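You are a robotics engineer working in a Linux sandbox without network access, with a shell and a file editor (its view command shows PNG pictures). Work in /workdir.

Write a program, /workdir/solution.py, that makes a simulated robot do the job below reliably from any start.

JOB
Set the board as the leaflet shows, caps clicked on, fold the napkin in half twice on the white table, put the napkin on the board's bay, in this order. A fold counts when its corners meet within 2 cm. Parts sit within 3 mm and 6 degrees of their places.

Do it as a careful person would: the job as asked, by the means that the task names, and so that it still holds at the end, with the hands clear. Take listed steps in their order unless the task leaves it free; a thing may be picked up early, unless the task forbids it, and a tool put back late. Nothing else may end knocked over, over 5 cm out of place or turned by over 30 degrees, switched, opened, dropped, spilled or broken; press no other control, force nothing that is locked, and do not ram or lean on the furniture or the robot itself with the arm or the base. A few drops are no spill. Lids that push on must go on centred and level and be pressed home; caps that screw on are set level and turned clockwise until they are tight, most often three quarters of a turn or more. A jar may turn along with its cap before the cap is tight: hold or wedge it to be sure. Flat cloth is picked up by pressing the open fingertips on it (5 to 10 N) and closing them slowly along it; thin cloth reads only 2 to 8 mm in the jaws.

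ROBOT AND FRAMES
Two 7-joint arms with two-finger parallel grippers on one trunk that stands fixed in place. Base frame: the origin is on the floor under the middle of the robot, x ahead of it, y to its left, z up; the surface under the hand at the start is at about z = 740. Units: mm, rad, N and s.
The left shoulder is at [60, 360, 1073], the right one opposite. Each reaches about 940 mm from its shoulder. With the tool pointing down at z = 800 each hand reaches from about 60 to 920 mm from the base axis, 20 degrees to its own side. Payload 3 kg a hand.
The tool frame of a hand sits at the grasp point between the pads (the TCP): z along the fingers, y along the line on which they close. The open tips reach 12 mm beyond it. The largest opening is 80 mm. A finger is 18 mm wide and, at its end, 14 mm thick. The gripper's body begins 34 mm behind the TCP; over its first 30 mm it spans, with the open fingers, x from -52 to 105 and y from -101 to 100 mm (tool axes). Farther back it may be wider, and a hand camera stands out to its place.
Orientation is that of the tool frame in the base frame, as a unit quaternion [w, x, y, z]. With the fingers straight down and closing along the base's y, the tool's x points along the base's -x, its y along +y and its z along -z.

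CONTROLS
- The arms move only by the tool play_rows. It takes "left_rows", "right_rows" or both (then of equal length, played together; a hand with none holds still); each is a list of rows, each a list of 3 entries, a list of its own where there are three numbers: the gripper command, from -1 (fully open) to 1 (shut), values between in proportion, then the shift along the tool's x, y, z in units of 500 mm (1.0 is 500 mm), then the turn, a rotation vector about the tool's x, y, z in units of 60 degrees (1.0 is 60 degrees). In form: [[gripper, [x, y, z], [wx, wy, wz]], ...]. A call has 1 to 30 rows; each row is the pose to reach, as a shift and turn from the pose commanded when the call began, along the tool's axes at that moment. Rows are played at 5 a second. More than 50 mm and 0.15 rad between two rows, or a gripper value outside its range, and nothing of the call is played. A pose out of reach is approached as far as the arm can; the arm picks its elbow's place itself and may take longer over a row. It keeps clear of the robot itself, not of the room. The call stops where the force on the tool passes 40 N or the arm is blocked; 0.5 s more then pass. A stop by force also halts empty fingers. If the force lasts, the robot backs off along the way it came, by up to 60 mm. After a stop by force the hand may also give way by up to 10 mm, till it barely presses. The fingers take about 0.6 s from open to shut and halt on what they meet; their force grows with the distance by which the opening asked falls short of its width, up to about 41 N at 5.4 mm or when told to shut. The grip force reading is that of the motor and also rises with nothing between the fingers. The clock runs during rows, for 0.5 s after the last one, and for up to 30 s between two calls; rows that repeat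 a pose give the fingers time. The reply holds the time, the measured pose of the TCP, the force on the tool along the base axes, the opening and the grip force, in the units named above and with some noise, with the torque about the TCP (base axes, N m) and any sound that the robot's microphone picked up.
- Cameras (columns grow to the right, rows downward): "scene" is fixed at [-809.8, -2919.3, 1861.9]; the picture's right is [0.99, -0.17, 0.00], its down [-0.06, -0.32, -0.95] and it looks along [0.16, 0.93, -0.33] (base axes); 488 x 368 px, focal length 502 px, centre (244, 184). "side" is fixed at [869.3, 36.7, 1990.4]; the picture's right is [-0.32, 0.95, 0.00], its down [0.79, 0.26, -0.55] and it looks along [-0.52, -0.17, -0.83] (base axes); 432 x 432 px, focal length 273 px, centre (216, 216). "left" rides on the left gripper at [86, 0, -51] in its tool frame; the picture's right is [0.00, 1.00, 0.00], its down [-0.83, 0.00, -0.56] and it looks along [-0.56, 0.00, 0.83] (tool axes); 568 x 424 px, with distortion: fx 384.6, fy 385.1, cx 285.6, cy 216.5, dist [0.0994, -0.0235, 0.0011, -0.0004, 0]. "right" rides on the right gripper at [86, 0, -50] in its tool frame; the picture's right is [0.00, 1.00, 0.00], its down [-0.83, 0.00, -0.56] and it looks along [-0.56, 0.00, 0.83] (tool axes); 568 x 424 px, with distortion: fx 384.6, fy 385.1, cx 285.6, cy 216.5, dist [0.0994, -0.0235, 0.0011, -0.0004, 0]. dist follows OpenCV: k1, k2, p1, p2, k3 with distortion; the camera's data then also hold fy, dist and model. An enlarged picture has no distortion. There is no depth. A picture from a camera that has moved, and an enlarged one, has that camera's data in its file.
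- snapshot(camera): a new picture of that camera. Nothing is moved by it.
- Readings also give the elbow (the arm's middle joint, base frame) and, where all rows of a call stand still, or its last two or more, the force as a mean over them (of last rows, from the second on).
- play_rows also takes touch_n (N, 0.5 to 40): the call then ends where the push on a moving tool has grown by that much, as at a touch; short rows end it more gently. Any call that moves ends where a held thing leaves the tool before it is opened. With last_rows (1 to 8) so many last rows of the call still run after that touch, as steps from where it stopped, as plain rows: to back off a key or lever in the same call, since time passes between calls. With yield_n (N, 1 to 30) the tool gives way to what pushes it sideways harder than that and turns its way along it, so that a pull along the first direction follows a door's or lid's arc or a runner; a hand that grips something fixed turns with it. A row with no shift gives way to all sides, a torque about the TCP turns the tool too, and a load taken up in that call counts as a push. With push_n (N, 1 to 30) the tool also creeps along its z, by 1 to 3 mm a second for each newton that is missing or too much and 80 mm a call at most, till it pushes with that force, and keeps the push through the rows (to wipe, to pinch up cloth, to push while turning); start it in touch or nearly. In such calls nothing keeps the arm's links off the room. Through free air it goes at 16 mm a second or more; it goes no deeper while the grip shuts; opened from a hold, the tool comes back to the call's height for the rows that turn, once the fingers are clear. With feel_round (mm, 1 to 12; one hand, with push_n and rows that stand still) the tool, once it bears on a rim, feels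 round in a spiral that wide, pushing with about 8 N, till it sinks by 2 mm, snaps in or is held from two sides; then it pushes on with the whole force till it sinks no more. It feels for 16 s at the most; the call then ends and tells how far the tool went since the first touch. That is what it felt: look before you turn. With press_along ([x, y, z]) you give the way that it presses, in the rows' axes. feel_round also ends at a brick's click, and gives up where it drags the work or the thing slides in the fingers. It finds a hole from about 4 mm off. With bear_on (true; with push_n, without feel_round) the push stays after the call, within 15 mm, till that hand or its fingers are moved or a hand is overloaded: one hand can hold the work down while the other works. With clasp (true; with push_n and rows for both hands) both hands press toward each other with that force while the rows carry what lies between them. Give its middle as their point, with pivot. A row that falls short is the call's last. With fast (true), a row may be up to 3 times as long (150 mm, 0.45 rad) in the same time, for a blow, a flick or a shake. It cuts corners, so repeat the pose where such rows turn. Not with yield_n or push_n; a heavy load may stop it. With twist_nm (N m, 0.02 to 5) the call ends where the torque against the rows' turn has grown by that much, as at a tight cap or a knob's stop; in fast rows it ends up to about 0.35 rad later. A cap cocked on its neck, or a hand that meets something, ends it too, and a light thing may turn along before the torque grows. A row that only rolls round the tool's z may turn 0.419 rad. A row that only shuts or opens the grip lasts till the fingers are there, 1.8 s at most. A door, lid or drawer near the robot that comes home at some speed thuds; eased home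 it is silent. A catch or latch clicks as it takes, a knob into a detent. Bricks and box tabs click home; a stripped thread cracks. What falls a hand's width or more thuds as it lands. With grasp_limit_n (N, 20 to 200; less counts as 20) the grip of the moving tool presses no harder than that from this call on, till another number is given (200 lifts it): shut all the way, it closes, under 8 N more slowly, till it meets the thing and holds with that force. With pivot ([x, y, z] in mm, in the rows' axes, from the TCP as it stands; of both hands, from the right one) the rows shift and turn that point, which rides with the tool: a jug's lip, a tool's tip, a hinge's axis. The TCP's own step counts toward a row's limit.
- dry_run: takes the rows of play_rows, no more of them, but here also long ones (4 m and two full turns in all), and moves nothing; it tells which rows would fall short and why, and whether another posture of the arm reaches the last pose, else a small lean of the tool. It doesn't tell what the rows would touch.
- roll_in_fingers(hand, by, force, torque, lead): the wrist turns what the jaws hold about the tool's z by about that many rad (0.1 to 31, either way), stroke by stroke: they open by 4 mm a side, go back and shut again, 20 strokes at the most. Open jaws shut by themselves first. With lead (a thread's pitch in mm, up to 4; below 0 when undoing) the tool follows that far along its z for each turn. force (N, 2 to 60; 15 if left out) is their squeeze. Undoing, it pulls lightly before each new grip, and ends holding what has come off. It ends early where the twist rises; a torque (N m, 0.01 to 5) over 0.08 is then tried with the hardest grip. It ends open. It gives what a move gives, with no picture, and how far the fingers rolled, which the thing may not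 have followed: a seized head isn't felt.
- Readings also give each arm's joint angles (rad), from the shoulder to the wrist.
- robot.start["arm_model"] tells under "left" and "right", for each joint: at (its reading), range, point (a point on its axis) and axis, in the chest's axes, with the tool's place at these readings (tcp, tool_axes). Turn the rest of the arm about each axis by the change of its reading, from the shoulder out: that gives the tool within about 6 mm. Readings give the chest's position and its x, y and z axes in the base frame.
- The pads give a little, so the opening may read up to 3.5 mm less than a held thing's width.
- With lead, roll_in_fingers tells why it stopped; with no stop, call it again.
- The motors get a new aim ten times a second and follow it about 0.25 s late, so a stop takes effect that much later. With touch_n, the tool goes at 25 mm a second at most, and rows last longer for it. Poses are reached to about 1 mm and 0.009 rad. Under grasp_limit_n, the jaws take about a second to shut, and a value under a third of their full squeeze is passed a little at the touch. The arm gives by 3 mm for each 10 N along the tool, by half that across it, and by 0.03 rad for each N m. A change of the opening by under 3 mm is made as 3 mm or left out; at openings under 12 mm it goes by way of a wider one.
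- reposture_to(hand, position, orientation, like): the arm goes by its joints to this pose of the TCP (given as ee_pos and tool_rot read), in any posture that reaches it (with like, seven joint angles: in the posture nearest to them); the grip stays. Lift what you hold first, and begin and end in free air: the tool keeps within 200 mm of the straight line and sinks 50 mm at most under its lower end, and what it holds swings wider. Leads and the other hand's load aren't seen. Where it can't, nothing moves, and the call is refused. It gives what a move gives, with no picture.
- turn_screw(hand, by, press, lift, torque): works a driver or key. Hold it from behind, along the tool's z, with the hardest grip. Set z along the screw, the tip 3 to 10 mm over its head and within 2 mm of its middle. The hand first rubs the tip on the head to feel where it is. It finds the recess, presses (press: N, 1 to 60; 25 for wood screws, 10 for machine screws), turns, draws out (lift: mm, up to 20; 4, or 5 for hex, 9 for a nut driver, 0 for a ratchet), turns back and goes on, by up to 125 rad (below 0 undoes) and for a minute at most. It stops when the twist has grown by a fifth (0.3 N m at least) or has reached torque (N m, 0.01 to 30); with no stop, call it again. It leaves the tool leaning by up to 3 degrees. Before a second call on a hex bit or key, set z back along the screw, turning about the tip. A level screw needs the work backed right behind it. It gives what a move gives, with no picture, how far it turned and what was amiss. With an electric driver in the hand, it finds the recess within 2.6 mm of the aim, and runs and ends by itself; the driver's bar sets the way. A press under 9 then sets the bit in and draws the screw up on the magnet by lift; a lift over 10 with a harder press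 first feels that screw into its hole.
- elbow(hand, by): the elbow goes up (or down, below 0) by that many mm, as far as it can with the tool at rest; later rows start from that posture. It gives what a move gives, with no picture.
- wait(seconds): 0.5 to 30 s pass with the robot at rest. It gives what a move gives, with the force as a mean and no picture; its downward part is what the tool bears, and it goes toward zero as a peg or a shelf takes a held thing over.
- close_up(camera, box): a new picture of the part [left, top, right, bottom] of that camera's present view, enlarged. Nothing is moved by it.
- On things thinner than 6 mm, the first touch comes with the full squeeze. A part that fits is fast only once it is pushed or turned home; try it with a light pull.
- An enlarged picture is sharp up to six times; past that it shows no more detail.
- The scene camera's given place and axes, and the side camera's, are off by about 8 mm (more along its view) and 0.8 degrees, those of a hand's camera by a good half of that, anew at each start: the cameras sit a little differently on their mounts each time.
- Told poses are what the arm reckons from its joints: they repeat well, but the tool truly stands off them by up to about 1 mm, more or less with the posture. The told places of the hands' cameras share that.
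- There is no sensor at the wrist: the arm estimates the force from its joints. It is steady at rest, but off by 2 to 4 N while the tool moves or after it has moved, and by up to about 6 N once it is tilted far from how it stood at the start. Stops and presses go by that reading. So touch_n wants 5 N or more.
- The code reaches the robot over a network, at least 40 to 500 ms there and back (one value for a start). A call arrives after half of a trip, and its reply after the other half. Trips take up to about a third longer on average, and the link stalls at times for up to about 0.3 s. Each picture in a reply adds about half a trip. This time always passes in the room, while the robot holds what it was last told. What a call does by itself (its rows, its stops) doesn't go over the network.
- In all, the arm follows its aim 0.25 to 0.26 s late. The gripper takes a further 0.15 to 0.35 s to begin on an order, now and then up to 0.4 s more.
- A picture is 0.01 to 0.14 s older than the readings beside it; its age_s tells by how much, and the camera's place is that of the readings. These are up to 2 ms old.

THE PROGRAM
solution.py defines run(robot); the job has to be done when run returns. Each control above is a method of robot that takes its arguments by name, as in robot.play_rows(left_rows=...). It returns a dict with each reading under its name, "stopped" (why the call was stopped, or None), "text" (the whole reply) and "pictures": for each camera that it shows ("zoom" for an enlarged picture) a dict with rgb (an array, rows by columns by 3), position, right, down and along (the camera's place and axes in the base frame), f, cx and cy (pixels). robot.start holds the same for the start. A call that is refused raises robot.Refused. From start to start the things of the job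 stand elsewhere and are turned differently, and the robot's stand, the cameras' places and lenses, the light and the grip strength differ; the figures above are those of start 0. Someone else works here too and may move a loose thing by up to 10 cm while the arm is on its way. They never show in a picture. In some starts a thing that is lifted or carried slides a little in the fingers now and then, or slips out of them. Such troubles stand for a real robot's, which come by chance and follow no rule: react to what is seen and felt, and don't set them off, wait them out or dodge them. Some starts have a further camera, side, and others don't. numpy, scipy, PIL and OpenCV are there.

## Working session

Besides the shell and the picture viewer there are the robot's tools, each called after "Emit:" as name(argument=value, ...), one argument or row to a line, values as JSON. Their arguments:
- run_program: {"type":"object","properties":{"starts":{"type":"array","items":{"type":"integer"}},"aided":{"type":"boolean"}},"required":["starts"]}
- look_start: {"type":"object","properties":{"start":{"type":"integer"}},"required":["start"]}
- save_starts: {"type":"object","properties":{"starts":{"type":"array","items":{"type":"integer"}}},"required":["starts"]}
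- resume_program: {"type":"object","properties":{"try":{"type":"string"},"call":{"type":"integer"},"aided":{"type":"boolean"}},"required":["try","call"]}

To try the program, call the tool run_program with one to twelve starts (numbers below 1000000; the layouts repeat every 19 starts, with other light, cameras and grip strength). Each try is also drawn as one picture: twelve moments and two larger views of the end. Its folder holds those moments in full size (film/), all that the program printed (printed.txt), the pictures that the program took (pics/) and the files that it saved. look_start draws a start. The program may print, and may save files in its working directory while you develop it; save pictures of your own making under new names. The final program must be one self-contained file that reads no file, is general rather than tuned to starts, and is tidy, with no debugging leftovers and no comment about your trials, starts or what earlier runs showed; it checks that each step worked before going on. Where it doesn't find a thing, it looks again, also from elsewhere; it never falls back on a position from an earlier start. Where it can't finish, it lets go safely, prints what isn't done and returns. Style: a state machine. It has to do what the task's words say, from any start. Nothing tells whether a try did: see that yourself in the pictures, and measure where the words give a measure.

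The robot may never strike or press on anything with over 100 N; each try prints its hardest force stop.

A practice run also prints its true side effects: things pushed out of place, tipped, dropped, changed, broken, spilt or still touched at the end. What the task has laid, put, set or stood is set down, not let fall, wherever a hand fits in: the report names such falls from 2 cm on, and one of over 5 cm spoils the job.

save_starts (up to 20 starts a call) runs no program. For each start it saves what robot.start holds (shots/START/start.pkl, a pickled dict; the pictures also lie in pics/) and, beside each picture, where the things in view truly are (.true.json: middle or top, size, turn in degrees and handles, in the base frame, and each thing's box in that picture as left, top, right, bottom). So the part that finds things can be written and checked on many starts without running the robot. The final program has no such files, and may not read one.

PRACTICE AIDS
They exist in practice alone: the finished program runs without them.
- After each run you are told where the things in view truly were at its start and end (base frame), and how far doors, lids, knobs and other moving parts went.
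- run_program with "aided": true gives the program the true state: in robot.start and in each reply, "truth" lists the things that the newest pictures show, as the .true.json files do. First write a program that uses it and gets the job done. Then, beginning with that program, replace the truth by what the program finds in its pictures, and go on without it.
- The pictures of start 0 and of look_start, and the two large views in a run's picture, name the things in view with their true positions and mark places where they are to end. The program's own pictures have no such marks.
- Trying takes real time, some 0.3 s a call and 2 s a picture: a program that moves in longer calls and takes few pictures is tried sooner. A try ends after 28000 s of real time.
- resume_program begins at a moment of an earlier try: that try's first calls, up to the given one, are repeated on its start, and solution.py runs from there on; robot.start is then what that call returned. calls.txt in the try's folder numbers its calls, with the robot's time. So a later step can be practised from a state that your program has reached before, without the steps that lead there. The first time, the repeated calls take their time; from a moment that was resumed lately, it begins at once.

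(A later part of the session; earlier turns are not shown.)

```bash
cd /workdir; python3 -c "
import json,pickle,os
for s in range(19):
    d=pickle.load(open(f'shots/{s}/start.pkl','rb'))
    print('== start',s,list(d['pictures']),d['left_ee_pos'],d['right_ee_pos'],d['left_tool_rot'],d['right_tool_rot'],d['chest position'])
    th={}
    for c in d['pictures']:
        for t in json.load(open(f'shots/{s}/pics/000_{c}.true.json'))['things']: th[t['name']]=t
    for n in sorted(th):
        t=th[n]
        print('   ',n,t.get('centre',t.get('top')),t.get('size',t.get('corners')),t.get('yaw'))
" > all_truth.txt; head -c 29000 all_truth.txt
```

```text
== start 0 ['scene', 'right', 'left', 'side'] [656.0, 165.9, 1018.6] [592.2, -335.5, 996.5] [0.001, -0.001, 1.0, 0.0] [0.0, 0.001, 1.0, 0.0] [-0.1, 0.1, 1072.7]
    atomiser cap [721.0, -190.0, 752.0] [21.0, 21.0, 24.0] -12.0
    board's bay [450.0, -160.0, 753.0] [192.0, 188.0] -90.0
    carafe stopper [765.0, 179.0, 752.0] [22.0, 22.0, 24.0] 30.0
    copper cup [652.0, -3.0, 761.0] [56.0, 56.0, 42.0] 176.0
    leaflet [927.0, -136.0, 873.0] [420.0, 193.0, 265.0] -91.0
    lemon bitters bottle [525.0, -495.0, 792.0] [45.0, 45.0, 104.0] 12.0
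    martini board [515.0, -160.0, 751.0] [210.0, 335.0, 22.0] -90.0
    napkin [478.0, 105.0, 740.0] [[345.0, 241.0, 741.0], [341.0, -19.0, 742.0], [604.0, -26.0, 741.0], [608.0, 234.0, 741.0]] None
    olive dish [451.0, -311.0, 753.0] [48.0, 48.0, 27.0] 174.0
    orange bitters bottle [690.0, -495.0, 792.0] [45.0, 45.0, 104.0] 0.0
    plum bitters bottle [607.0, -495.0, 792.0] [45.0, 45.0, 104.0] 12.0
    small carafe [777.0, -339.0, 784.0] [41.0, 41.0, 88.0] -33.0
    small holder [660.0, 104.0, 746.0] [100.0, 36.0, 12.0] -90.0
    small martini glass [675.0, 222.0, 796.0] [58.0, 55.0, 112.0] 63.0
    vermouth atomiser [384.0, -330.0, 778.0] [21.0, 21.0, 77.0] -99.0
    white table [675.0, 410.0, 740.0] [1590.0, 730.0] 90.0
== start 1 ['scene', 'right', 'left', 'side'] [521.6, 275.1, 1009.8] [512.4, -257.8, 999.4] [0.0, 0.001, 1.0, 0.0] [0.0, 0.0, 1.0, 0.0] [0.1, 0.1, 1073.2]
    atomiser cap [604.0, 43.0, 753.0] [21.0, 21.0, 24.0] -51.0
    board's bay [500.0, -110.0, 753.0] [192.0, 188.0] -90.0
    carafe stopper [772.0, 239.0, 752.0] [22.0, 22.0, 24.0] 61.0
    copper cup [762.0, 52.0, 761.0] [56.0, 56.0, 42.0] 104.0
    lemon bitters bottle [575.0, -445.0, 792.0] [45.0, 45.0, 104.0] 12.0
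    martini board [565.0, -110.0, 751.0] [210.0, 335.0, 22.0] -90.0
    napkin [528.0, 155.0, 740.0] [[395.0, 291.0, 741.0], [391.0, 31.0, 742.0], [654.0, 24.0, 741.0], [658.0, 284.0, 741.0]] None
    olive dish [568.0, -259.0, 753.0] [48.0, 48.0, 27.0] -177.0
    orange bitters bottle [740.0, -445.0, 792.0] [45.0, 45.0, 104.0] 0.0
    orange dasher [514.0, -470.0, 772.0] [22.0, 22.0, 52.0] 90.0
    plum bitters bottle [657.0, -445.0, 792.0] [45.0, 45.0, 104.0] 12.0
    small carafe [774.0, -191.0, 784.0] [41.0, 41.0, 88.0] -75.0
    small holder [710.0, 154.0, 746.0] [100.0, 36.0, 12.0] -90.0
    small martini glass [709.0, 278.0, 796.0] [58.0, 55.0, 112.0] 79.0
    vermouth atomiser [781.0, -255.0, 778.0] [21.0, 21.0, 77.0] -109.0
    white table [725.0, 460.0, 740.0] [1590.0, 730.0] 90.0
== start 2 ['scene', 'right', 'left', 'side'] [409.6, 592.5, 1011.0] [530.3, -328.3, 1047.4] [0.0, 0.0, 1.0, 0.0] [0.0, -0.002, 1.0, -0.001] [0.1, 0.1, 1073.0]
    atomiser cap [632.0, -71.0, 752.0] [21.0, 21.0, 24.0] -122.0
    board's bay [500.0, -210.0, 753.0] [192.0, 188.0] -90.0
    carafe stopper [762.0, -199.0, 752.0] [22.0, 22.0, 24.0] -86.0
    copper cup [778.0, -26.0, 761.0] [56.0, 56.0, 42.0] 86.0
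    green t-shirt [554.0, 551.0, 753.0] [[427.0, 807.0, 764.0], [409.0, 324.0, 755.0], [769.0, 331.0, 757.0], [755.0, 748.0, 766.0]] None
    lemon bitters bottle [575.0, -545.0, 792.0] [45.0, 45.0, 104.0] 12.0
    martini board [565.0, -210.0, 751.0] [210.0, 335.0, 22.0] -90.0
    napkin [508.0, 108.0, 740.0] [[364.0, -6.0, 742.0], [625.0, -30.0, 741.0], [645.0, 229.0, 741.0], [383.0, 253.0, 741.0]] None
    olive dish [707.0, -414.0, 753.0] [48.0, 48.0, 27.0] -30.0
    orange bitters bottle [740.0, -545.0, 792.0] [45.0, 45.0, 104.0] 0.0
    orange dasher [514.0, -570.0, 772.0] [22.0, 22.0, 52.0] 90.0
    plum bitters bottle [657.0, -545.0, 792.0] [45.0, 45.0, 104.0] 12.0
    small carafe [775.0, -313.0, 784.0] [41.0, 41.0, 88.0] -162.0
    small martini glass [785.0, 134.0, 796.0] [58.0, 55.0, 112.0] -175.0
    vermouth atomiser [626.0, -387.0, 778.0] [21.0, 21.0, 77.0] -37.0
    white table [725.0, 360.0, 740.0] [1590.0, 730.0] 90.0
== start 3 ['scene', 'right', 'left', 'side'] [583.5, 231.0, 981.5] [561.9, -182.9, 1076.0] [0.0, 0.0, 1.0, 0.0] [0.0, 0.0, 1.0, 0.0] [0.0, -0.1, 1073.0]
    atomiser cap [866.0, -131.0, 752.0] [21.0, 21.0, 24.0] -118.0
    blue dust cap [562.0, -420.0, 757.0] [16.0, 16.0, 23.0] 90.0
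    board's bay [600.0, -60.0, 753.0] [192.0, 188.0] -90.0
    carafe stopper [716.0, 207.0, 753.0] [22.0, 22.0, 24.0] -82.0
    copper cup [835.0, 103.0, 761.0] [56.0, 56.0, 42.0] 161.0
    lemon bitters bottle [675.0, -395.0, 792.0] [45.0, 45.0, 104.0] 12.0
    martini board [665.0, -60.0, 751.0] [210.0, 335.0, 22.0] -90.0
    napkin [628.0, 205.0, 740.0] [[495.0, 341.0, 741.0], [491.0, 81.0, 742.0], [754.0, 74.0, 741.0], [758.0, 334.0, 741.0]] None
    olive dish [632.0, -213.0, 753.0] [48.0, 48.0, 27.0] -172.0
    orange dasher [614.0, -420.0, 772.0] [22.0, 22.0, 52.0] 90.0
    plum bitters bottle [757.0, -395.0, 792.0] [45.0, 45.0, 104.0] 12.0
    small carafe [847.0, -214.0, 784.0] [41.0, 41.0, 88.0] 24.0
    small holder [810.0, 204.0, 746.0] [100.0, 36.0, 12.0] -90.0
    small martini glass [855.0, 405.0, 796.0] [58.0, 55.0, 112.0] -81.0
    vermouth atomiser [541.0, -228.0, 778.0] [21.0, 21.0, 77.0] -148.0
    white table [825.0, 510.0, 740.0] [1590.0, 730.0] 90.0
== start 4 ['scene', 'right', 'left', 'side'] [607.4, 239.0, 1083.6] [617.4, -295.2, 1007.5] [0.0, 0.0, 1.0, 0.0] [0.0, -0.001, 1.0, 0.0] [0.1, -0.1, 1073.0]
    atomiser cap [617.0, 114.0, 753.0] [21.0, 21.0, 24.0] -172.0
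    board's bay [550.0, -110.0, 753.0] [192.0, 188.0] -90.0
    carafe stopper [669.0, 131.0, 753.0] [22.0, 22.0, 24.0] -117.0
    copper cup [833.0, 134.0, 761.0] [56.0, 56.0, 42.0] 65.0
    lemon bitters bottle [625.0, -445.0, 792.0] [45.0, 45.0, 104.0] 12.0
    martini board [615.0, -110.0, 751.0] [210.0, 335.0, 22.0] -90.0
    napkin [578.0, 155.0, 740.0] [[445.0, 291.0, 741.0], [441.0, 31.0, 742.0], [704.0, 24.0, 741.0], [708.0, 284.0, 741.0]] None
    olive dish [677.0, -332.0, 753.0] [48.0, 48.0, 27.0] -16.0
    orange bitters bottle [790.0, -445.0, 792.0] [45.0, 45.0, 104.0] 0.0
    orange dasher [564.0, -470.0, 772.0] [22.0, 22.0, 52.0] 90.0
    plum bitters bottle [707.0, -445.0, 792.0] [45.0, 45.0, 104.0] 12.0
    small carafe [494.0, -256.0, 784.0] [41.0, 41.0, 88.0] 173.0
    small holder [760.0, 154.0, 746.0] [100.0, 36.0, 12.0] -90.0
    small martini glass [794.0, 380.0, 796.0] [58.0, 55.0, 112.0] -77.0
    vermouth atomiser [440.0, -304.0, 778.0] [21.0, 21.0, 77.0] 8.0
    white table [775.0, 460.0, 740.0] [1590.0, 730.0] 90.0
== start 5 ['scene', 'right', 'left', 'side'] [596.6, 266.2, 1002.3] [579.5, -220.4, 1067.9] [0.0, -0.001, 1.0, 0.0] [0.0, 0.0, 1.0, 0.0] [-0.0, -0.0, 1073.1]
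    atomiser cap [782.0, 162.0, 752.0] [21.0, 21.0, 24.0] 30.0
    board's bay [500.0, -160.0, 753.0] [192.0, 188.0] -90.0
    carafe stopper [727.0, 289.0, 752.0] [22.0, 22.0, 24.0] 71.0
    copper cup [769.0, -1.0, 761.0] [56.0, 56.0, 42.0] -139.0
    green t-shirt [554.0, 601.0, 753.0] [[426.0, 857.0, 764.0], [409.0, 375.0, 755.0], [769.0, 381.0, 757.0], [755.0, 799.0, 766.0]] None
    lemon bitters bottle [575.0, -495.0, 792.0] [45.0, 45.0, 104.0] 12.0
    martini board [565.0, -160.0, 751.0] [210.0, 335.0, 22.0] -90.0
    napkin [517.0, 113.0, 740.0] [[362.0, 224.0, 741.0], [402.0, -32.0, 742.0], [662.0, 5.0, 741.0], [622.0, 262.0, 741.0]] None
    olive dish [547.0, -333.0, 753.0] [48.0, 48.0, 27.0] -118.0
    orange bitters bottle [740.0, -495.0, 792.0] [45.0, 45.0, 104.0] 0.0
    plum bitters bottle [657.0, -495.0, 792.0] [45.0, 45.0, 104.0] 12.0
    small carafe [777.0, -99.0, 784.0] [41.0, 41.0, 88.0] 155.0
    small holder [717.0, 124.0, 746.0] [100.0, 36.0, 12.0] -83.0
    small martini glass [817.0, 171.0, 796.0] [58.0, 55.0, 112.0] 115.0
    vermouth atomiser [438.0, -355.0, 778.0] [21.0, 21.0, 77.0] -178.0
    white table [725.0, 410.0, 740.0] [1590.0, 730.0] 90.0
== start 6 ['scene', 'right', 'left', 'side'] [564.1, 172.6, 1066.6] [436.4, -298.1, 1026.5] [0.0, -0.001, 1.0, 0.0] [0.0, 0.0, 1.0, 0.0] [-0.2, 0.0, 1073.1]
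    atomiser cap [798.0, 13.0, 752.0] [21.0, 21.0, 24.0] -44.0
    board's bay [500.0, -210.0, 753.0] [192.0, 188.0] -90.0
    carafe stopper [737.0, 184.0, 752.0] [22.0, 22.0, 24.0] 158.0
    copper cup [731.0, -46.0, 761.0] [56.0, 56.0, 42.0] 79.0
    lemon bitters bottle [575.0, -545.0, 792.0] [45.0, 45.0, 104.0] 12.0
    martini board [565.0, -210.0, 751.0] [210.0, 335.0, 22.0] -90.0
    napkin [521.0, 96.0, 740.0] [[377.0, -20.0, 742.0], [639.0, -42.0, 741.0], [658.0, 217.0, 741.0], [396.0, 239.0, 741.0]] None
    olive dish [473.0, -387.0, 753.0] [48.0, 48.0, 27.0] 62.0
    orange dasher [514.0, -570.0, 772.0] [22.0, 22.0, 52.0] 90.0
    plum bitters bottle [657.0, -545.0, 792.0] [45.0, 45.0, 104.0] 12.0
    small carafe [714.0, -374.0, 784.0] [41.0, 41.0, 88.0] -126.0
    small holder [710.0, 54.0, 746.0] [100.0, 36.0, 12.0] -90.0
    small martini glass [814.0, 234.0, 796.0] [58.0, 55.0, 112.0] 113.0
    vermouth atomiser [561.0, -405.0, 778.0] [21.0, 21.0, 77.0] 94.0
    white table [725.0, 360.0, 740.0] [1590.0, 730.0] 90.0
== start 7 ['scene', 'right', 'left', 'side'] [663.4, 214.2, 986.8] [532.2, -300.5, 1016.2] [0.0, -0.001, 1.0, 0.0] [0.0, 0.0, 1.0, 0.0] [0.1, 0.1, 1072.8]
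    board's bay [400.0, -210.0, 753.0] [192.0, 188.0] -90.0
    copper cup [680.0, 8.0, 761.0] [56.0, 56.0, 42.0] 87.0
    leaflet [841.0, -189.0, 873.0] [420.0, 193.0, 265.0] -93.0
    lemon bitters bottle [475.0, -545.0, 792.0] [45.0, 45.0, 104.0] 12.0
    martini board [465.0, -210.0, 751.0] [210.0, 335.0, 22.0] -90.0
    napkin [406.0, 65.0, 740.0] [[259.0, -47.0, 742.0], [520.0, -76.0, 741.0], [546.0, 182.0, 741.0], [285.0, 212.0, 741.0]] None
    olive dish [425.0, -388.0, 753.0] [48.0, 48.0, 27.0] -1.0
    orange bitters bottle [640.0, -545.0, 792.0] [45.0, 45.0, 104.0] 0.0
    plum bitters bottle [557.0, -545.0, 792.0] [45.0, 45.0, 104.0] 12.0
    small carafe [633.0, -383.0, 784.0] [41.0, 41.0, 88.0] -142.0
    small holder [603.0, 88.0, 746.0] [100.0, 36.0, 12.0] -77.0
    small martini glass [716.0, 170.0, 796.0] [58.0, 55.0, 112.0] 74.0
    vermouth atomiser [556.0, -375.0, 778.0] [21.0, 21.0, 77.0] 139.0
    white table [625.0, 360.0, 740.0] [1590.0, 730.0] 90.0
== start 8 ['scene', 'right', 'left', 'side'] [593.0, 292.8, 995.4] [464.4, -270.3, 1060.8] [0.0, 0.0, 1.0, 0.0] [-0.001, 0.0, 1.0, 0.0] [0.1, -0.0, 1073.0]
    atomiser cap [844.0, 197.0, 752.0] [21.0, 21.0, 24.0] -22.0
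    blue dust cap [512.0, -520.0, 757.0] [16.0, 16.0, 23.0] 90.0
    board's bay [550.0, -160.0, 753.0] [192.0, 188.0] -90.0
    carafe stopper [671.0, 9.0, 753.0] [22.0, 22.0, 24.0] -179.0
    copper cup [767.0, 4.0, 761.0] [56.0, 56.0, 42.0] 90.0
    green t-shirt [604.0, 601.0, 753.0] [[477.0, 857.0, 764.0], [459.0, 374.0, 755.0], [819.0, 381.0, 757.0], [805.0, 798.0, 766.0]] None
    lemon bitters bottle [625.0, -495.0, 792.0] [45.0, 45.0, 104.0] 12.0
    martini board [615.0, -160.0, 751.0] [210.0, 335.0, 22.0] -90.0
    napkin [578.0, 105.0, 740.0] [[445.0, 241.0, 741.0], [441.0, -19.0, 742.0], [704.0, -26.0, 741.0], [708.0, 234.0, 741.0]] None
    olive dish [890.0, -331.0, 753.0] [48.0, 48.0, 27.0] -113.0
    orange dasher [564.0, -520.0, 772.0] [22.0, 22.0, 52.0] 90.0
    small carafe [567.0, -312.0, 784.0] [41.0, 41.0, 88.0] 20.0
    small holder [760.0, 104.0, 746.0] [100.0, 36.0, 12.0] -90.0
    small martini glass [673.0, 282.0, 796.0] [58.0, 55.0, 112.0] 179.0
    vermouth atomiser [630.0, -325.0, 778.0] [21.0, 21.0, 77.0] 69.0
    white table [775.0, 410.0, 740.0] [1590.0, 730.0] 90.0
== start 9 ['scene', 'right', 'left', 'side'] [562.5, 233.9, 1040.4] [502.0, -174.8, 1087.6] [0.0, 0.0, 1.0, 0.0] [0.002, -0.003, 1.0, -0.002] [0.0, -0.1, 1073.1]
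    atomiser cap [661.0, 191.0, 753.0] [21.0, 21.0, 24.0] -168.0
    board's bay [550.0, -110.0, 753.0] [192.0, 188.0] -90.0
    carafe stopper [844.0, 170.0, 752.0] [22.0, 22.0, 24.0] -175.0
    copper cup [823.0, 58.0, 761.0] [56.0, 56.0, 42.0] -90.0
    lemon bitters bottle [625.0, -445.0, 792.0] [45.0, 45.0, 104.0] 12.0
    martini board [615.0, -110.0, 751.0] [210.0, 335.0, 22.0] -90.0
    napkin [578.0, 155.0, 740.0] [[445.0, 291.0, 741.0], [441.0, 31.0, 742.0], [704.0, 24.0, 741.0], [708.0, 284.0, 741.0]] None
    olive dish [782.0, -268.0, 753.0] [48.0, 48.0, 27.0] -37.0
    orange dasher [564.0, -470.0, 772.0] [22.0, 22.0, 52.0] 90.0
    small carafe [695.0, -263.0, 784.0] [41.0, 41.0, 88.0] -151.0
    small holder [760.0, 154.0, 746.0] [100.0, 36.0, 12.0] -90.0
    small martini glass [783.0, 268.0, 796.0] [58.0, 55.0, 112.0] 31.0
    vermouth atomiser [449.0, -250.0, 778.0] [21.0, 21.0, 77.0] 120.0
    white table [775.0, 460.0, 740.0] [1590.0, 730.0] 90.0
== start 10 ['scene', 'right', 'left', 'side'] [638.8, 203.3, 1003.8] [472.2, -206.1, 1076.8] [0.0, -0.001, 1.0, 0.0] [0.0, 0.0, 1.0, 0.0] [0.0, -0.3, 1073.0]
    atomiser cap [630.0, -24.0, 752.0] [21.0, 21.0, 24.0] 112.0
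    board's bay [550.0, -160.0, 753.0] [192.0, 188.0] -90.0
    carafe stopper [820.0, 55.0, 752.0] [22.0, 22.0, 24.0] 27.0
    copper cup [772.0, -3.0, 761.0] [56.0, 56.0, 42.0] 90.0
    lemon bitters bottle [625.0, -495.0, 792.0] [45.0, 45.0, 104.0] 12.0
    martini board [615.0, -160.0, 751.0] [210.0, 335.0, 22.0] -90.0
    napkin [581.0, 178.0, 740.0] [[438.0, 61.0, 742.0], [700.0, 41.0, 741.0], [716.0, 300.0, 741.0], [454.0, 320.0, 741.0]] None
    olive dish [559.0, -376.0, 753.0] [48.0, 48.0, 27.0] -140.0
    small carafe [703.0, -343.0, 784.0] [41.0, 41.0, 88.0] -47.0
    small holder [760.0, 104.0, 746.0] [100.0, 36.0, 12.0] -90.0
    small martini glass [777.0, 265.0, 796.0] [58.0, 55.0, 112.0] -62.0
    vermouth atomiser [779.0, -314.0, 778.0] [21.0, 21.0, 77.0] -68.0
    white table [775.0, 410.0, 740.0] [1590.0, 730.0] 90.0
== start 11 ['scene', 'right', 'left', 'side'] [598.1, 134.5, 1083.3] [584.6, -382.7, 1008.6] [0.0, 0.0, 1.0, 0.0] [0.0, 0.0, 1.0, 0.0] [-0.0, -0.2, 1073.1]
    atomiser cap [726.0, -186.0, 752.0] [21.0, 21.0, 24.0] -120.0
    bitters caddy [615.0, -680.0, 764.0] [244.0, 168.0, 48.0] -90.0
    board's bay [450.0, -160.0, 753.0] [192.0, 188.0] -90.0
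    copper cup [674.0, -1.0, 761.0] [56.0, 56.0, 42.0] 172.0
    dasher holder [438.0, -645.0, 747.0] [290.0, 90.0, 14.0] -90.0
    lemon bitters bottle [525.0, -495.0, 792.0] [45.0, 45.0, 104.0] 12.0
    martini board [515.0, -160.0, 751.0] [210.0, 335.0, 22.0] -90.0
    napkin [478.0, 105.0, 740.0] [[345.0, 241.0, 741.0], [341.0, -19.0, 742.0], [604.0, -26.0, 741.0], [608.0, 234.0, 741.0]] None
    olive dish [507.0, -335.0, 753.0] [48.0, 48.0, 27.0] 180.0
    orange bitters bottle [690.0, -495.0, 792.0] [45.0, 45.0, 104.0] 0.0
    plum bitters bottle [607.0, -495.0, 792.0] [45.0, 45.0, 104.0] 12.0
    small carafe [742.0, -360.0, 784.0] [41.0, 41.0, 88.0] -57.0
    small holder [660.0, 104.0, 746.0] [100.0, 36.0, 12.0] -90.0
    small martini glass [633.0, 299.0, 796.0] [58.0, 55.0, 112.0] -55.0
    vermouth atomiser [647.0, -304.0, 778.0] [21.0, 21.0, 77.0] 41.0
    white table [675.0, 410.0, 740.0] [1590.0, 730.0] 90.0
== start 12 ['scene', 'right', 'left', 'side'] [588.7, 346.0, 1064.7] [502.7, -105.7, 1043.7] [0.001, 0.0, 1.0, 0.0] [0.0, 0.0, 1.0, 0.0] [0.1, -0.2, 1073.2]
    atomiser cap [621.0, 189.0, 753.0] [21.0, 21.0, 24.0] -64.0
    board's bay [500.0, -10.0, 753.0] [192.0, 188.0] -90.0
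    carafe stopper [611.0, 302.0, 753.0] [22.0, 22.0, 24.0] 10.0
    copper cup [639.0, 455.0, 761.0] [56.0, 56.0, 42.0] 118.0
    lemon bitters bottle [575.0, -345.0, 792.0] [45.0, 45.0, 104.0] 12.0
    martini board [565.0, -10.0, 751.0] [210.0, 335.0, 22.0] -90.0
    napkin [528.0, 255.0, 740.0] [[395.0, 391.0, 741.0], [391.0, 131.0, 742.0], [654.0, 124.0, 741.0], [657.0, 384.0, 741.0]] None
    olive dish [650.0, -183.0, 753.0] [48.0, 48.0, 27.0] 70.0
    orange bitters bottle [740.0, -345.0, 792.0] [45.0, 45.0, 104.0] 0.0
    plum bitters bottle [657.0, -345.0, 792.0] [45.0, 45.0, 104.0] 12.0
    small carafe [782.0, -111.0, 784.0] [41.0, 41.0, 88.0] 27.0
    small holder [710.0, 254.0, 746.0] [100.0, 36.0, 12.0] -90.0
    small martini glass [812.0, 380.0, 796.0] [58.0, 55.0, 112.0] -36.0
    vermouth atomiser [487.0, -179.0, 778.0] [21.0, 21.0, 77.0] -68.0
    white table [725.0, 560.0, 740.0] [1590.0, 730.0] 90.0
== start 13 ['scene', 'right', 'left', 'side'] [543.0, 180.5, 990.2] [563.5, -370.2, 1080.3] [0.0, 0.0, 1.0, 0.0] [-0.001, -0.001, 1.0, -0.001] [-0.1, 0.1, 1073.0]
    atomiser cap [597.0, 19.0, 753.0] [21.0, 21.0, 24.0] 128.0
    board's bay [500.0, -210.0, 753.0] [192.0, 188.0] -90.0
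    carafe stopper [798.0, 10.0, 752.0] [22.0, 22.0, 24.0] -53.0
    copper cup [781.0, -97.0, 761.0] [56.0, 56.0, 42.0] -85.0
    lemon bitters bottle [575.0, -545.0, 792.0] [45.0, 45.0, 104.0] 12.0
    martini board [565.0, -210.0, 751.0] [210.0, 335.0, 22.0] -90.0
    napkin [528.0, 55.0, 740.0] [[395.0, 191.0, 741.0], [391.0, -69.0, 742.0], [654.0, -76.0, 741.0], [658.0, 184.0, 741.0]] None
    olive dish [721.0, -369.0, 753.0] [48.0, 48.0, 27.0] -98.0
    orange bitters bottle [740.0, -545.0, 792.0] [45.0, 45.0, 104.0] 0.0
    orange dasher [514.0, -570.0, 772.0] [22.0, 22.0, 52.0] 90.0
    plum bitters bottle [657.0, -545.0, 792.0] [45.0, 45.0, 104.0] 12.0
    small carafe [647.0, -380.0, 784.0] [41.0, 41.0, 88.0] 137.0
    small holder [710.0, 54.0, 746.0] [100.0, 36.0, 12.0] -90.0
    small martini glass [751.0, 230.0, 796.0] [58.0, 55.0, 112.0] 16.0
    vermouth atomiser [473.0, -394.0, 778.0] [21.0, 21.0, 77.0] 84.0
    white table [725.0, 360.0, 740.0] [1590.0, 730.0] 90.0
== start 14 ['scene', 'right', 'left', 'side'] [502.7, 247.0, 1047.6] [651.1, -241.2, 1036.7] [-0.001, -0.001, 1.0, 0.0] [0.0, -0.001, 1.0, 0.0] [0.1, 0.0, 1072.9]
    atomiser cap [608.0, 111.0, 753.0] [21.0, 21.0, 24.0] -43.0
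    board's bay [500.0, -110.0, 753.0] [192.0, 188.0] -90.0
    carafe stopper [743.0, 54.0, 752.0] [22.0, 22.0, 24.0] 101.0
    copper cup [676.0, 400.0, 761.0] [56.0, 56.0, 42.0] 44.0
    leaflet [890.0, -81.0, 873.0] [420.0, 193.0, 265.0] -86.0
    lemon bitters bottle [575.0, -445.0, 792.0] [45.0, 45.0, 104.0] 12.0
    martini board [565.0, -110.0, 751.0] [210.0, 335.0, 22.0] -90.0
    napkin [528.0, 155.0, 740.0] [[395.0, 291.0, 741.0], [391.0, 31.0, 742.0], [654.0, 24.0, 741.0], [658.0, 284.0, 741.0]] None
    olive dish [590.0, -276.0, 753.0] [48.0, 48.0, 27.0] -87.0
    orange bitters bottle [740.0, -445.0, 792.0] [45.0, 45.0, 104.0] 0.0
    plum bitters bottle [657.0, -445.0, 792.0] [45.0, 45.0, 104.0] 12.0
    small carafe [731.0, -273.0, 784.0] [41.0, 41.0, 88.0] 60.0
    small holder [710.0, 154.0, 746.0] [100.0, 36.0, 12.0] -90.0
    small martini glass [802.0, 279.0, 796.0] [58.0, 55.0, 112.0] -32.0
    vermouth atomiser [513.0, -299.0, 778.0] [21.0, 21.0, 77.0] 52.0
    white table [725.0, 460.0, 740.0] [1590.0, 730.0] 90.0
== start 15 ['scene', 'right', 'left', 'side'] [609.1, 269.4, 1081.3] [469.3, -268.5, 1082.9] [0.0, 0.0, 1.0, 0.0] [0.0, 0.0, 1.0, 0.0] [-0.1, -0.1, 1073.1]
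    atomiser cap [707.0, 86.0, 753.0] [21.0, 21.0, 24.0] 8.0
    blue dust cap [512.0, -520.0, 757.0] [16.0, 16.0, 23.0] 90.0
    board's bay [550.0, -160.0, 753.0] [192.0, 188.0] -90.0
    carafe stopper [757.0, 5.0, 752.0] [22.0, 22.0, 24.0] -134.0
    copper cup [682.0, 279.0, 761.0] [56.0, 56.0, 42.0] -130.0
    lemon bitters bottle [625.0, -495.0, 792.0] [45.0, 45.0, 104.0] 12.0
    martini board [615.0, -160.0, 751.0] [210.0, 335.0, 22.0] -90.0
    napkin [578.0, 105.0, 740.0] [[445.0, 241.0, 741.0], [441.0, -19.0, 742.0], [704.0, -26.0, 741.0], [708.0, 234.0, 741.0]] None
    olive dish [631.0, -315.0, 753.0] [48.0, 48.0, 27.0] 82.0
    orange dasher [564.0, -520.0, 772.0] [22.0, 22.0, 52.0] 90.0
    plum bitters bottle [707.0, -495.0, 792.0] [45.0, 45.0, 104.0] 12.0
    small carafe [789.0, -329.0, 784.0] [41.0, 41.0, 88.0] 131.0
    small holder [760.0, 104.0, 746.0] [100.0, 36.0, 12.0] -90.0
    small martini glass [805.0, 213.0, 796.0] [58.0, 55.0, 112.0] -99.0
    vermouth atomiser [446.0, -314.0, 778.0] [21.0, 21.0, 77.0] -17.0
    white table [775.0, 410.0, 740.0] [1590.0, 730.0] 90.0
== start 16 ['scene', 'right', 'left', 'side'] [646.5, 165.7, 996.2] [520.4, -287.3, 982.7] [0.0, 0.0, 1.0, 0.0] [0.0, -0.001, 1.0, -0.001] [0.1, -0.0, 1073.0]
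    board's bay [400.0, -160.0, 753.0] [192.0, 188.0] -90.0
    copper cup [587.0, -7.0, 761.0] [56.0, 56.0, 42.0] 92.0
    dasher holder [388.0, -645.0, 747.0] [290.0, 90.0, 14.0] -90.0
    leaflet [768.0, -132.0, 873.0] [420.0, 193.0, 265.0] -92.0
    lemon bitters bottle [475.0, -495.0, 792.0] [45.0, 45.0, 104.0] 12.0
    martini board [465.0, -160.0, 751.0] [210.0, 335.0, 22.0] -90.0
    napkin [428.0, 105.0, 740.0] [[295.0, 241.0, 741.0], [291.0, -19.0, 742.0], [554.0, -26.0, 741.0], [558.0, 234.0, 741.0]] None
    olive dish [484.0, -321.0, 753.0] [48.0, 48.0, 27.0] -49.0
    orange bitters bottle [640.0, -495.0, 792.0] [45.0, 45.0, 104.0] 0.0
    plum bitters bottle [557.0, -495.0, 792.0] [45.0, 45.0, 104.0] 12.0
    small carafe [618.0, -333.0, 784.0] [41.0, 41.0, 88.0] -51.0
    small holder [610.0, 104.0, 746.0] [100.0, 36.0, 12.0] -90.0
    small martini glass [696.0, 199.0, 796.0] [58.0, 55.0, 112.0] 175.0
    vermouth atomiser [308.0, -356.0, 778.0] [21.0, 21.0, 77.0] -62.0
    white table [625.0, 410.0, 740.0] [1590.0, 730.0] 90.0
== start 17 ['scene', 'right', 'left', 'side'] [545.2, 176.5, 998.2] [521.7, -324.3, 1011.5] [0.0, 0.0, 1.0, 0.0] [0.0, 0.0, 1.0, 0.0] [0.1, -0.0, 1073.0]
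    atomiser cap [642.0, 218.0, 752.0] [21.0, 21.0, 24.0] 118.0
    board's bay [450.0, -210.0, 753.0] [192.0, 188.0] -90.0
    carafe stopper [641.0, 171.0, 752.0] [22.0, 22.0, 24.0] 93.0
    copper cup [646.0, 294.0, 761.0] [56.0, 56.0, 42.0] 114.0
    leaflet [904.0, -194.0, 873.0] [420.0, 193.0, 265.0] -91.0
    lemon bitters bottle [525.0, -545.0, 792.0] [45.0, 45.0, 104.0] 12.0
    martini board [515.0, -210.0, 751.0] [210.0, 335.0, 22.0] -90.0
    napkin [461.0, 66.0, 740.0] [[313.0, 186.0, 741.0], [340.0, -73.0, 742.0], [601.0, -49.0, 741.0], [575.0, 209.0, 741.0]] None
    olive dish [359.0, -368.0, 753.0] [48.0, 48.0, 27.0] 112.0
    orange bitters bottle [690.0, -545.0, 792.0] [45.0, 45.0, 104.0] 0.0
    plum bitters bottle [607.0, -545.0, 792.0] [45.0, 45.0, 104.0] 12.0
    small carafe [433.0, -362.0, 784.0] [41.0, 41.0, 88.0] 0.0
    small holder [660.0, 54.0, 746.0] [100.0, 36.0, 12.0] -90.0
    small martini glass [758.0, 90.0, 796.0] [58.0, 55.0, 112.0] 47.0
    vermouth atomiser [708.0, -418.0, 778.0] [21.0, 21.0, 77.0] 26.0
    white table [675.0, 360.0, 740.0] [1590.0, 730.0] 90.0
== start 18 ['scene', 'right', 'left', 'side'] [428.9, 301.4, 1070.4] [485.1, -187.8, 1001.6] [-0.001, 0.002, 1.0, 0.0] [0.0, 0.0, 1.0, 0.0] [-0.2, 0.1, 1072.8]
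    atomiser cap [837.0, 261.0, 752.0] [21.0, 21.0, 24.0] 7.0
    board's bay [550.0, -60.0, 753.0] [192.0, 188.0] -90.0
    carafe stopper [667.0, 71.0, 752.0] [22.0, 22.0, 24.0] 81.0
    copper cup [750.0, 109.0, 761.0] [56.0, 56.0, 42.0] 95.0
    dasher holder [538.0, -545.0, 747.0] [290.0, 90.0, 14.0] -90.0
    lemon bitters bottle [625.0, -395.0, 792.0] [45.0, 45.0, 104.0] 12.0
    martini board [615.0, -60.0, 751.0] [210.0, 335.0, 22.0] -90.0
    napkin [573.0, 264.0, 740.0] [[426.0, 386.0, 741.0], [448.0, 127.0, 742.0], [710.0, 146.0, 741.0], [688.0, 405.0, 741.0]] None
    olive dish [524.0, -258.0, 753.0] [48.0, 48.0, 27.0] 114.0
    orange bitters bottle [790.0, -395.0, 792.0] [45.0, 45.0, 104.0] 0.0
    orange dasher [564.0, -420.0, 772.0] [22.0, 22.0, 52.0] 90.0
    plum bitters bottle [707.0, -395.0, 792.0] [45.0, 45.0, 104.0] 12.0
    small carafe [684.0, -211.0, 784.0] [41.0, 41.0, 88.0] -136.0
    small martini glass [758.0, 372.0, 796.0] [58.0, 55.0, 112.0] 76.0
    vermouth atomiser [830.0, -225.0, 778.0] [21.0, 21.0, 77.0] -42.0
    white table [775.0, 510.0, 740.0] [1590.0, 730.0] 90.0
```

```bash
cd /workdir; mkdir -p v; cat > mont.py <<'EOF'
import sys,cv2,numpy as np
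def mont(files,out,cols=3,scale=1.0,label=True):
    ims=[cv2.imread(f) if isinstance(f,str) else f for f in files]
    ims=[cv2.resize(i,None,fx=scale,fy=scale,interpolation=cv2.INTER_CUBIC if scale>1 else cv2.INTER_AREA) for i in ims]
    h=max(i.shape[0] for i in ims); w=max(i.shape[1] for i in ims)
    rows=(len(ims)+cols-1)//cols
    M=np.zeros((rows*h,cols*w,3),np.uint8)
    for k,i in enumerate(ims):
        i=i.copy()
        if label and isinstance(files[k],str): cv2.putText(i,files[k][-34:],(3,12),cv2.FONT_HERSHEY_SIMPLEX,0.42,(0,255,255),1)
        M[k//cols*h:k//cols*h+i.shape[0],k%cols*w:k%cols*w+i.shape[1]]=i
    cv2.imwrite(out,M)
if __name__=='__main__':
    mont(sys.argv[4:],sys.argv[1],int(sys.argv[2]),float(sys.argv[3]))
EOF
python3 mont.py v/a.png 2 1.5 shots/0/pics/000_{right,left,side,scene}.png
python3 mont.py v/b.png 4 0.85 shots/{1,2,3,4,5,6}/pics/000_{right,left}.png
```

```text
(no output)
```

View /workdir/v/a.png

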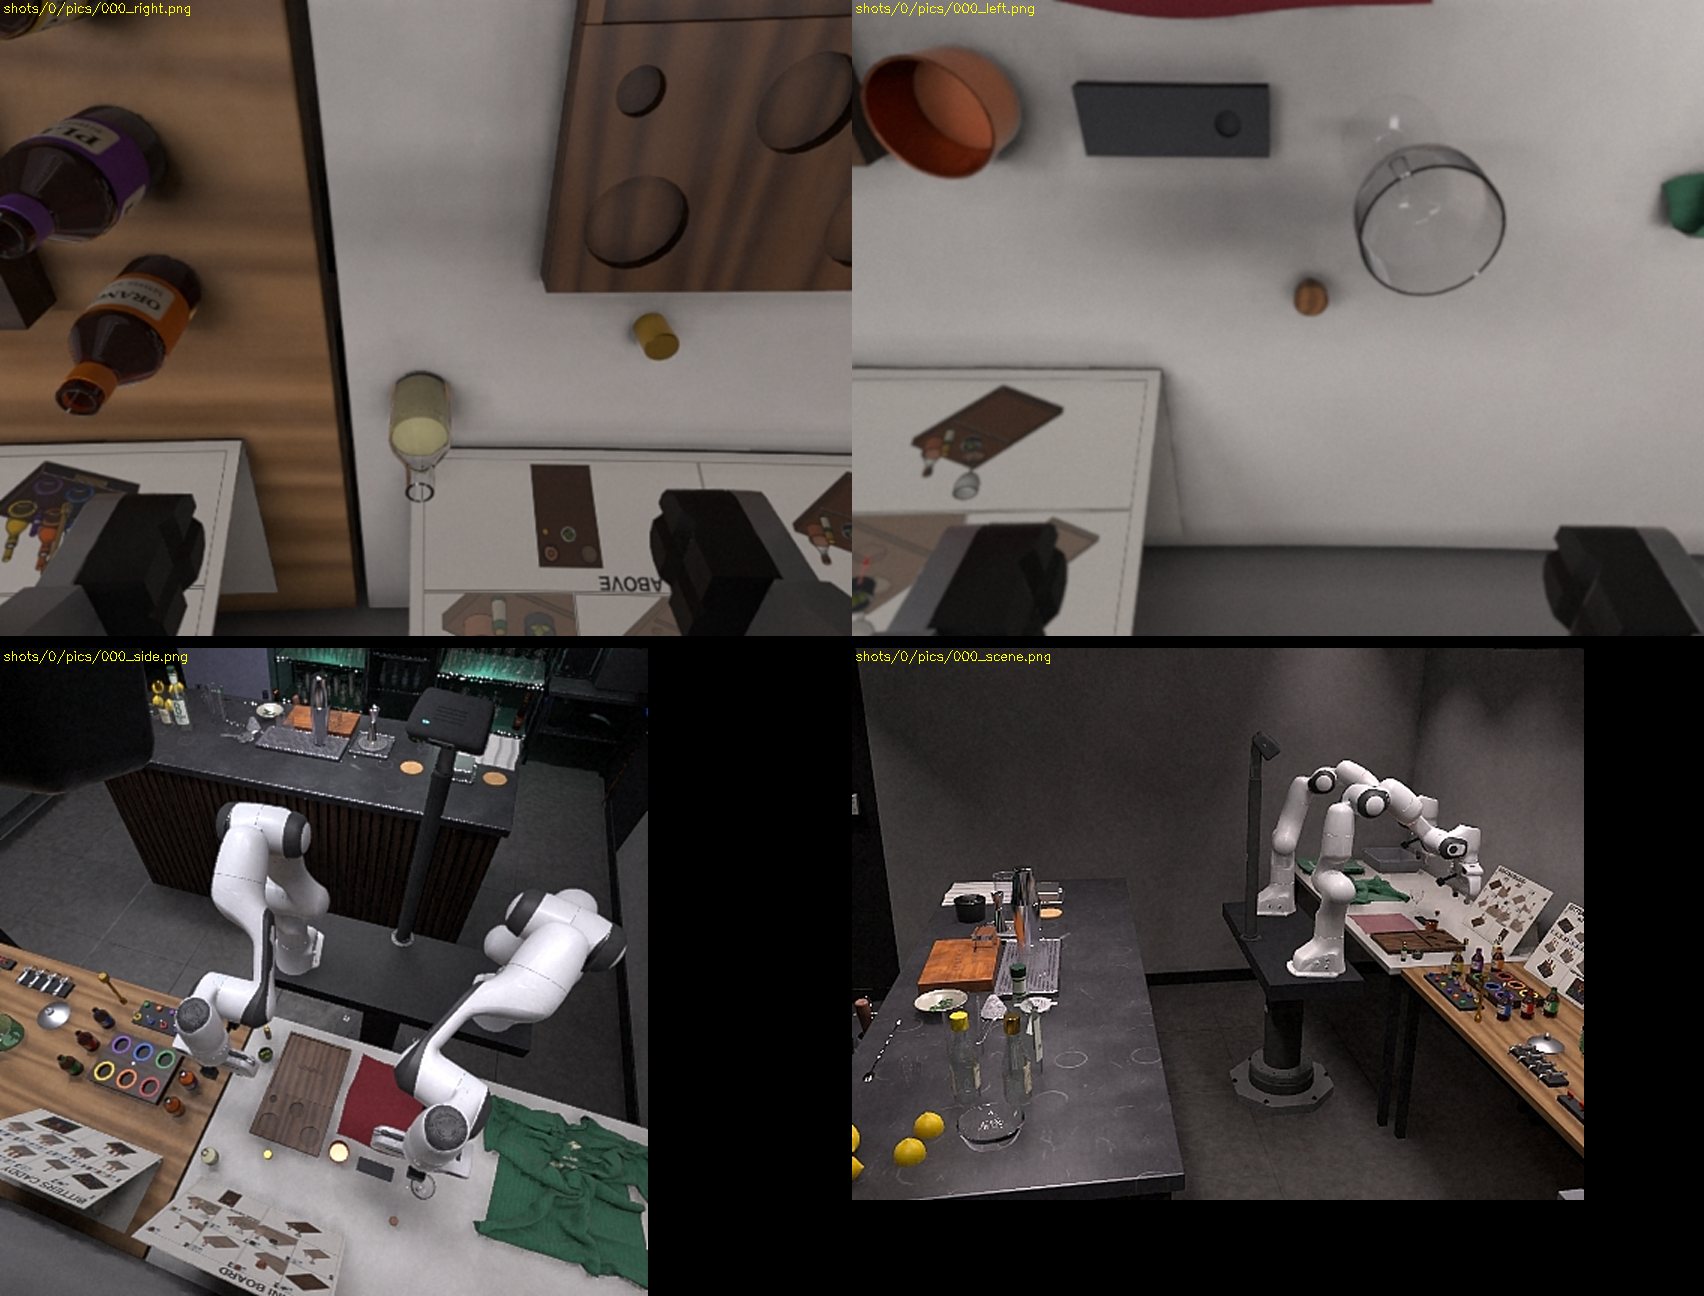

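View /workdir/v/b.png

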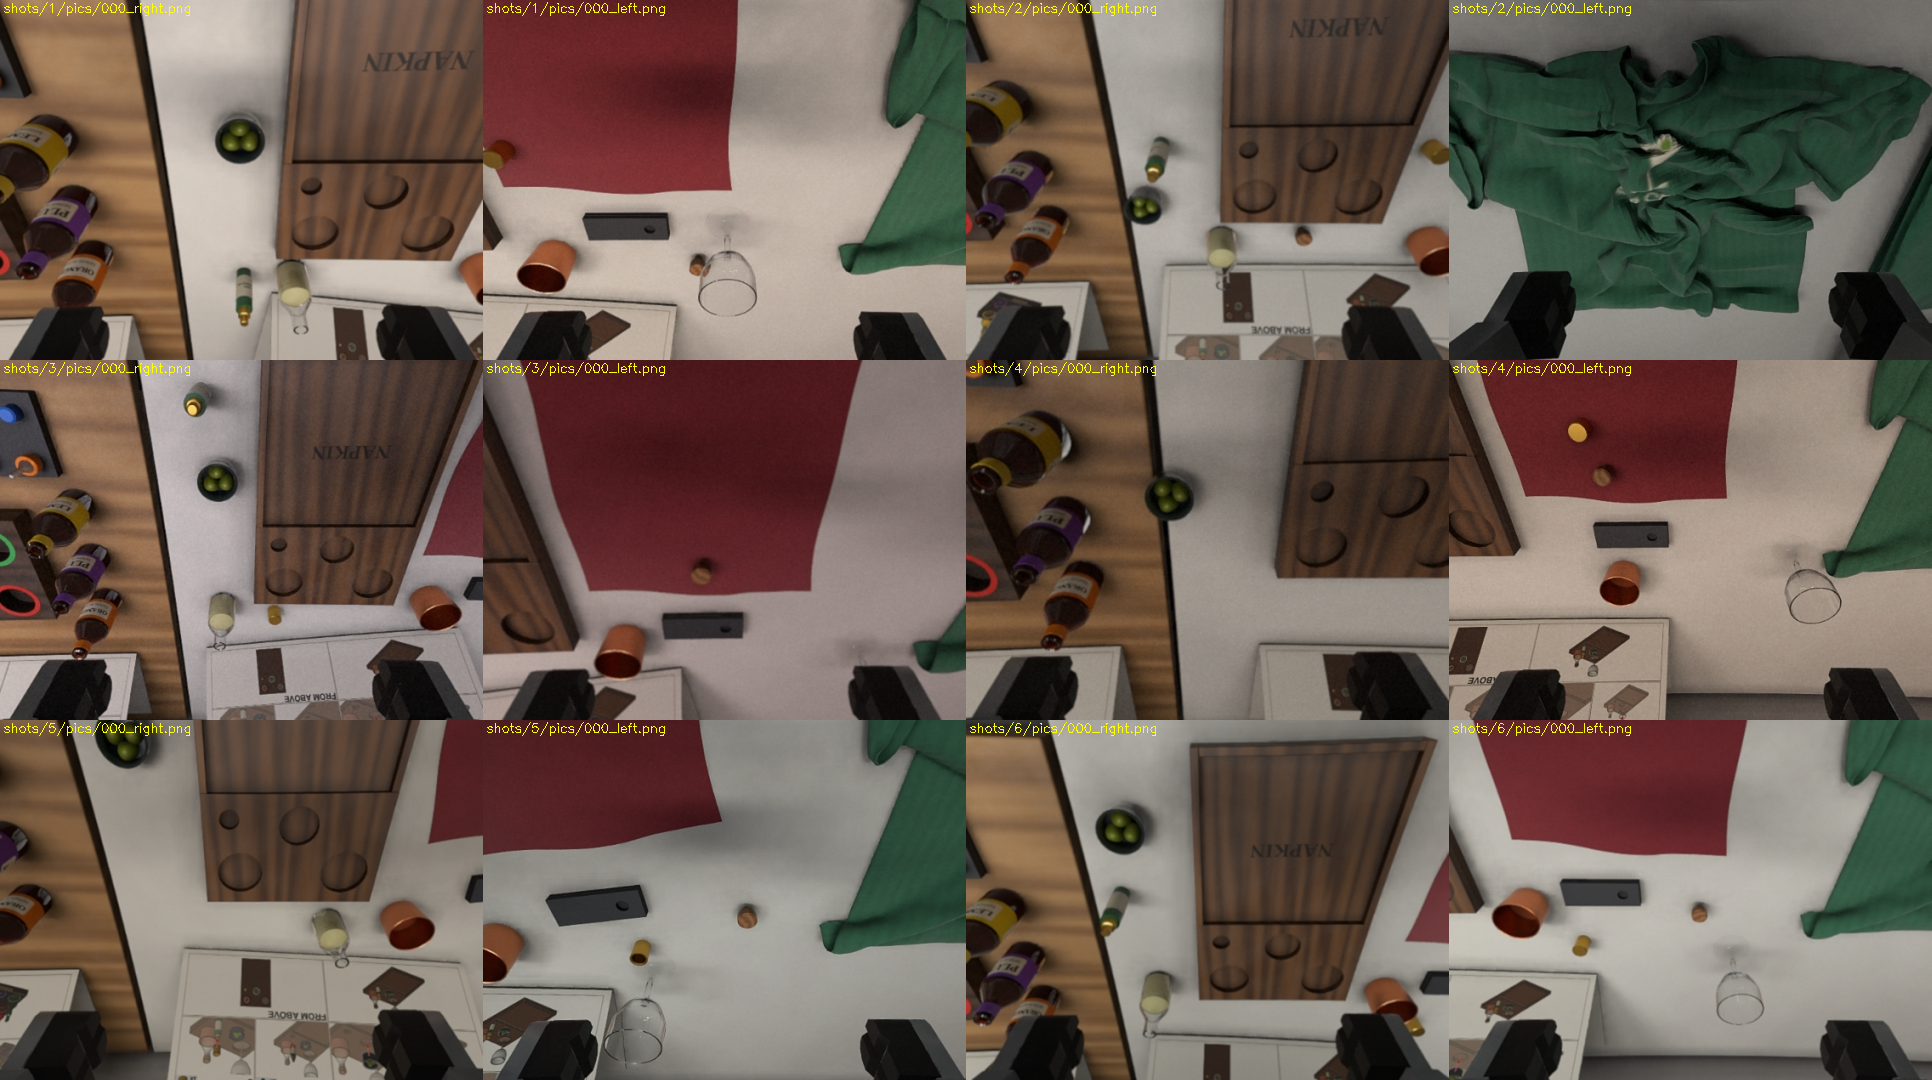

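```bash
cd /workdir; cat > base0.py <<'EOF'
import numpy as np, cv2, pickle
from scipy.spatial.transform import Rotation as Rot
DOWN=np.array([[-1.,0,0],[0,1,0],[0,0,-1]])
def q2R(q): return Rot.from_quat([q[1],q[2],q[3],q[0]]).as_matrix()
def Rz(a): return Rot.from_euler('z',a,degrees=True).as_matrix()
def Ry(a): return Rot.from_euler('y',a,degrees=True).as_matrix()
def Rx(a): return Rot.from_euler('x',a,degrees=True).as_matrix()
class Bot:
    def __init__(s,robot):
        s.r=robot; s.last=robot.start; s.g={'left':-1,'right':-1}; s.n=0
    def pose(s,h): return np.array(s.last[h+'_ee_pos']),q2R(s.last[h+'_tool_rot'])
    def move(s,h,p,R,step=45,**kw):
        for it in range(4):
            p0,R0=s.pose(h)
            d=R0.T@(np.array(p,float)-p0); w=Rot.from_matrix(R0.T@R).as_rotvec()
            n=int(max(1,np.ceil(np.linalg.norm(d)/step),np.ceil(np.linalg.norm(w)/0.14)))
            rows=[[s.g[h],list(d*k/n/500),list(w*k/n/np.radians(60))] for k in range(1,min(n,30)+1)]
            s.last=s.r.play_rows(**{h+'_rows':rows},**kw)
            if n<=30 or s.last['stopped']: break
        print(h,np.round(p),'->',s.last[h+'_ee_pos'],s.last['stopped'],s.last['time'],list(s.last['pictures']))
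        return s.last
    def snap(s,c,name=None):
        o=s.r.snapshot(camera=c)
        s.n+=1
        pickle.dump(o,open(f'{name or "snap%02d"%s.n}.pkl','wb'))
        return o
EOF
cat base0.py > solution.py; cat >> solution.py <<'EOF'
def run(robot):
    b=Bot(robot)
    b.move('right',[640,-136,1030],Ry(-30)@DOWN)
    print(b.last['text'])
    o=b.snap('right'); print(o['text'])
    for box in ([0,0,284,212],[284,0,568,212],[0,170,284,382],[284,170,568,382]):
        o=robot.close_up(camera='right',box=box)
    print(o['text'],{k:(v if k!='rgb' else v.shape) for k,v in o['pictures']['zoom'].items()})
    b.move('right',[600,-136,1110],Ry(-35)@DOWN)
    o=b.snap('right')
    for box in ([100,0,300,150],[284,0,484,150],[100,120,300,270],[284,120,484,270],[100,240,300,390],[284,240,484,390]):
        o=robot.close_up(camera='right',box=box)
EOF
```

```text
(no output)
```

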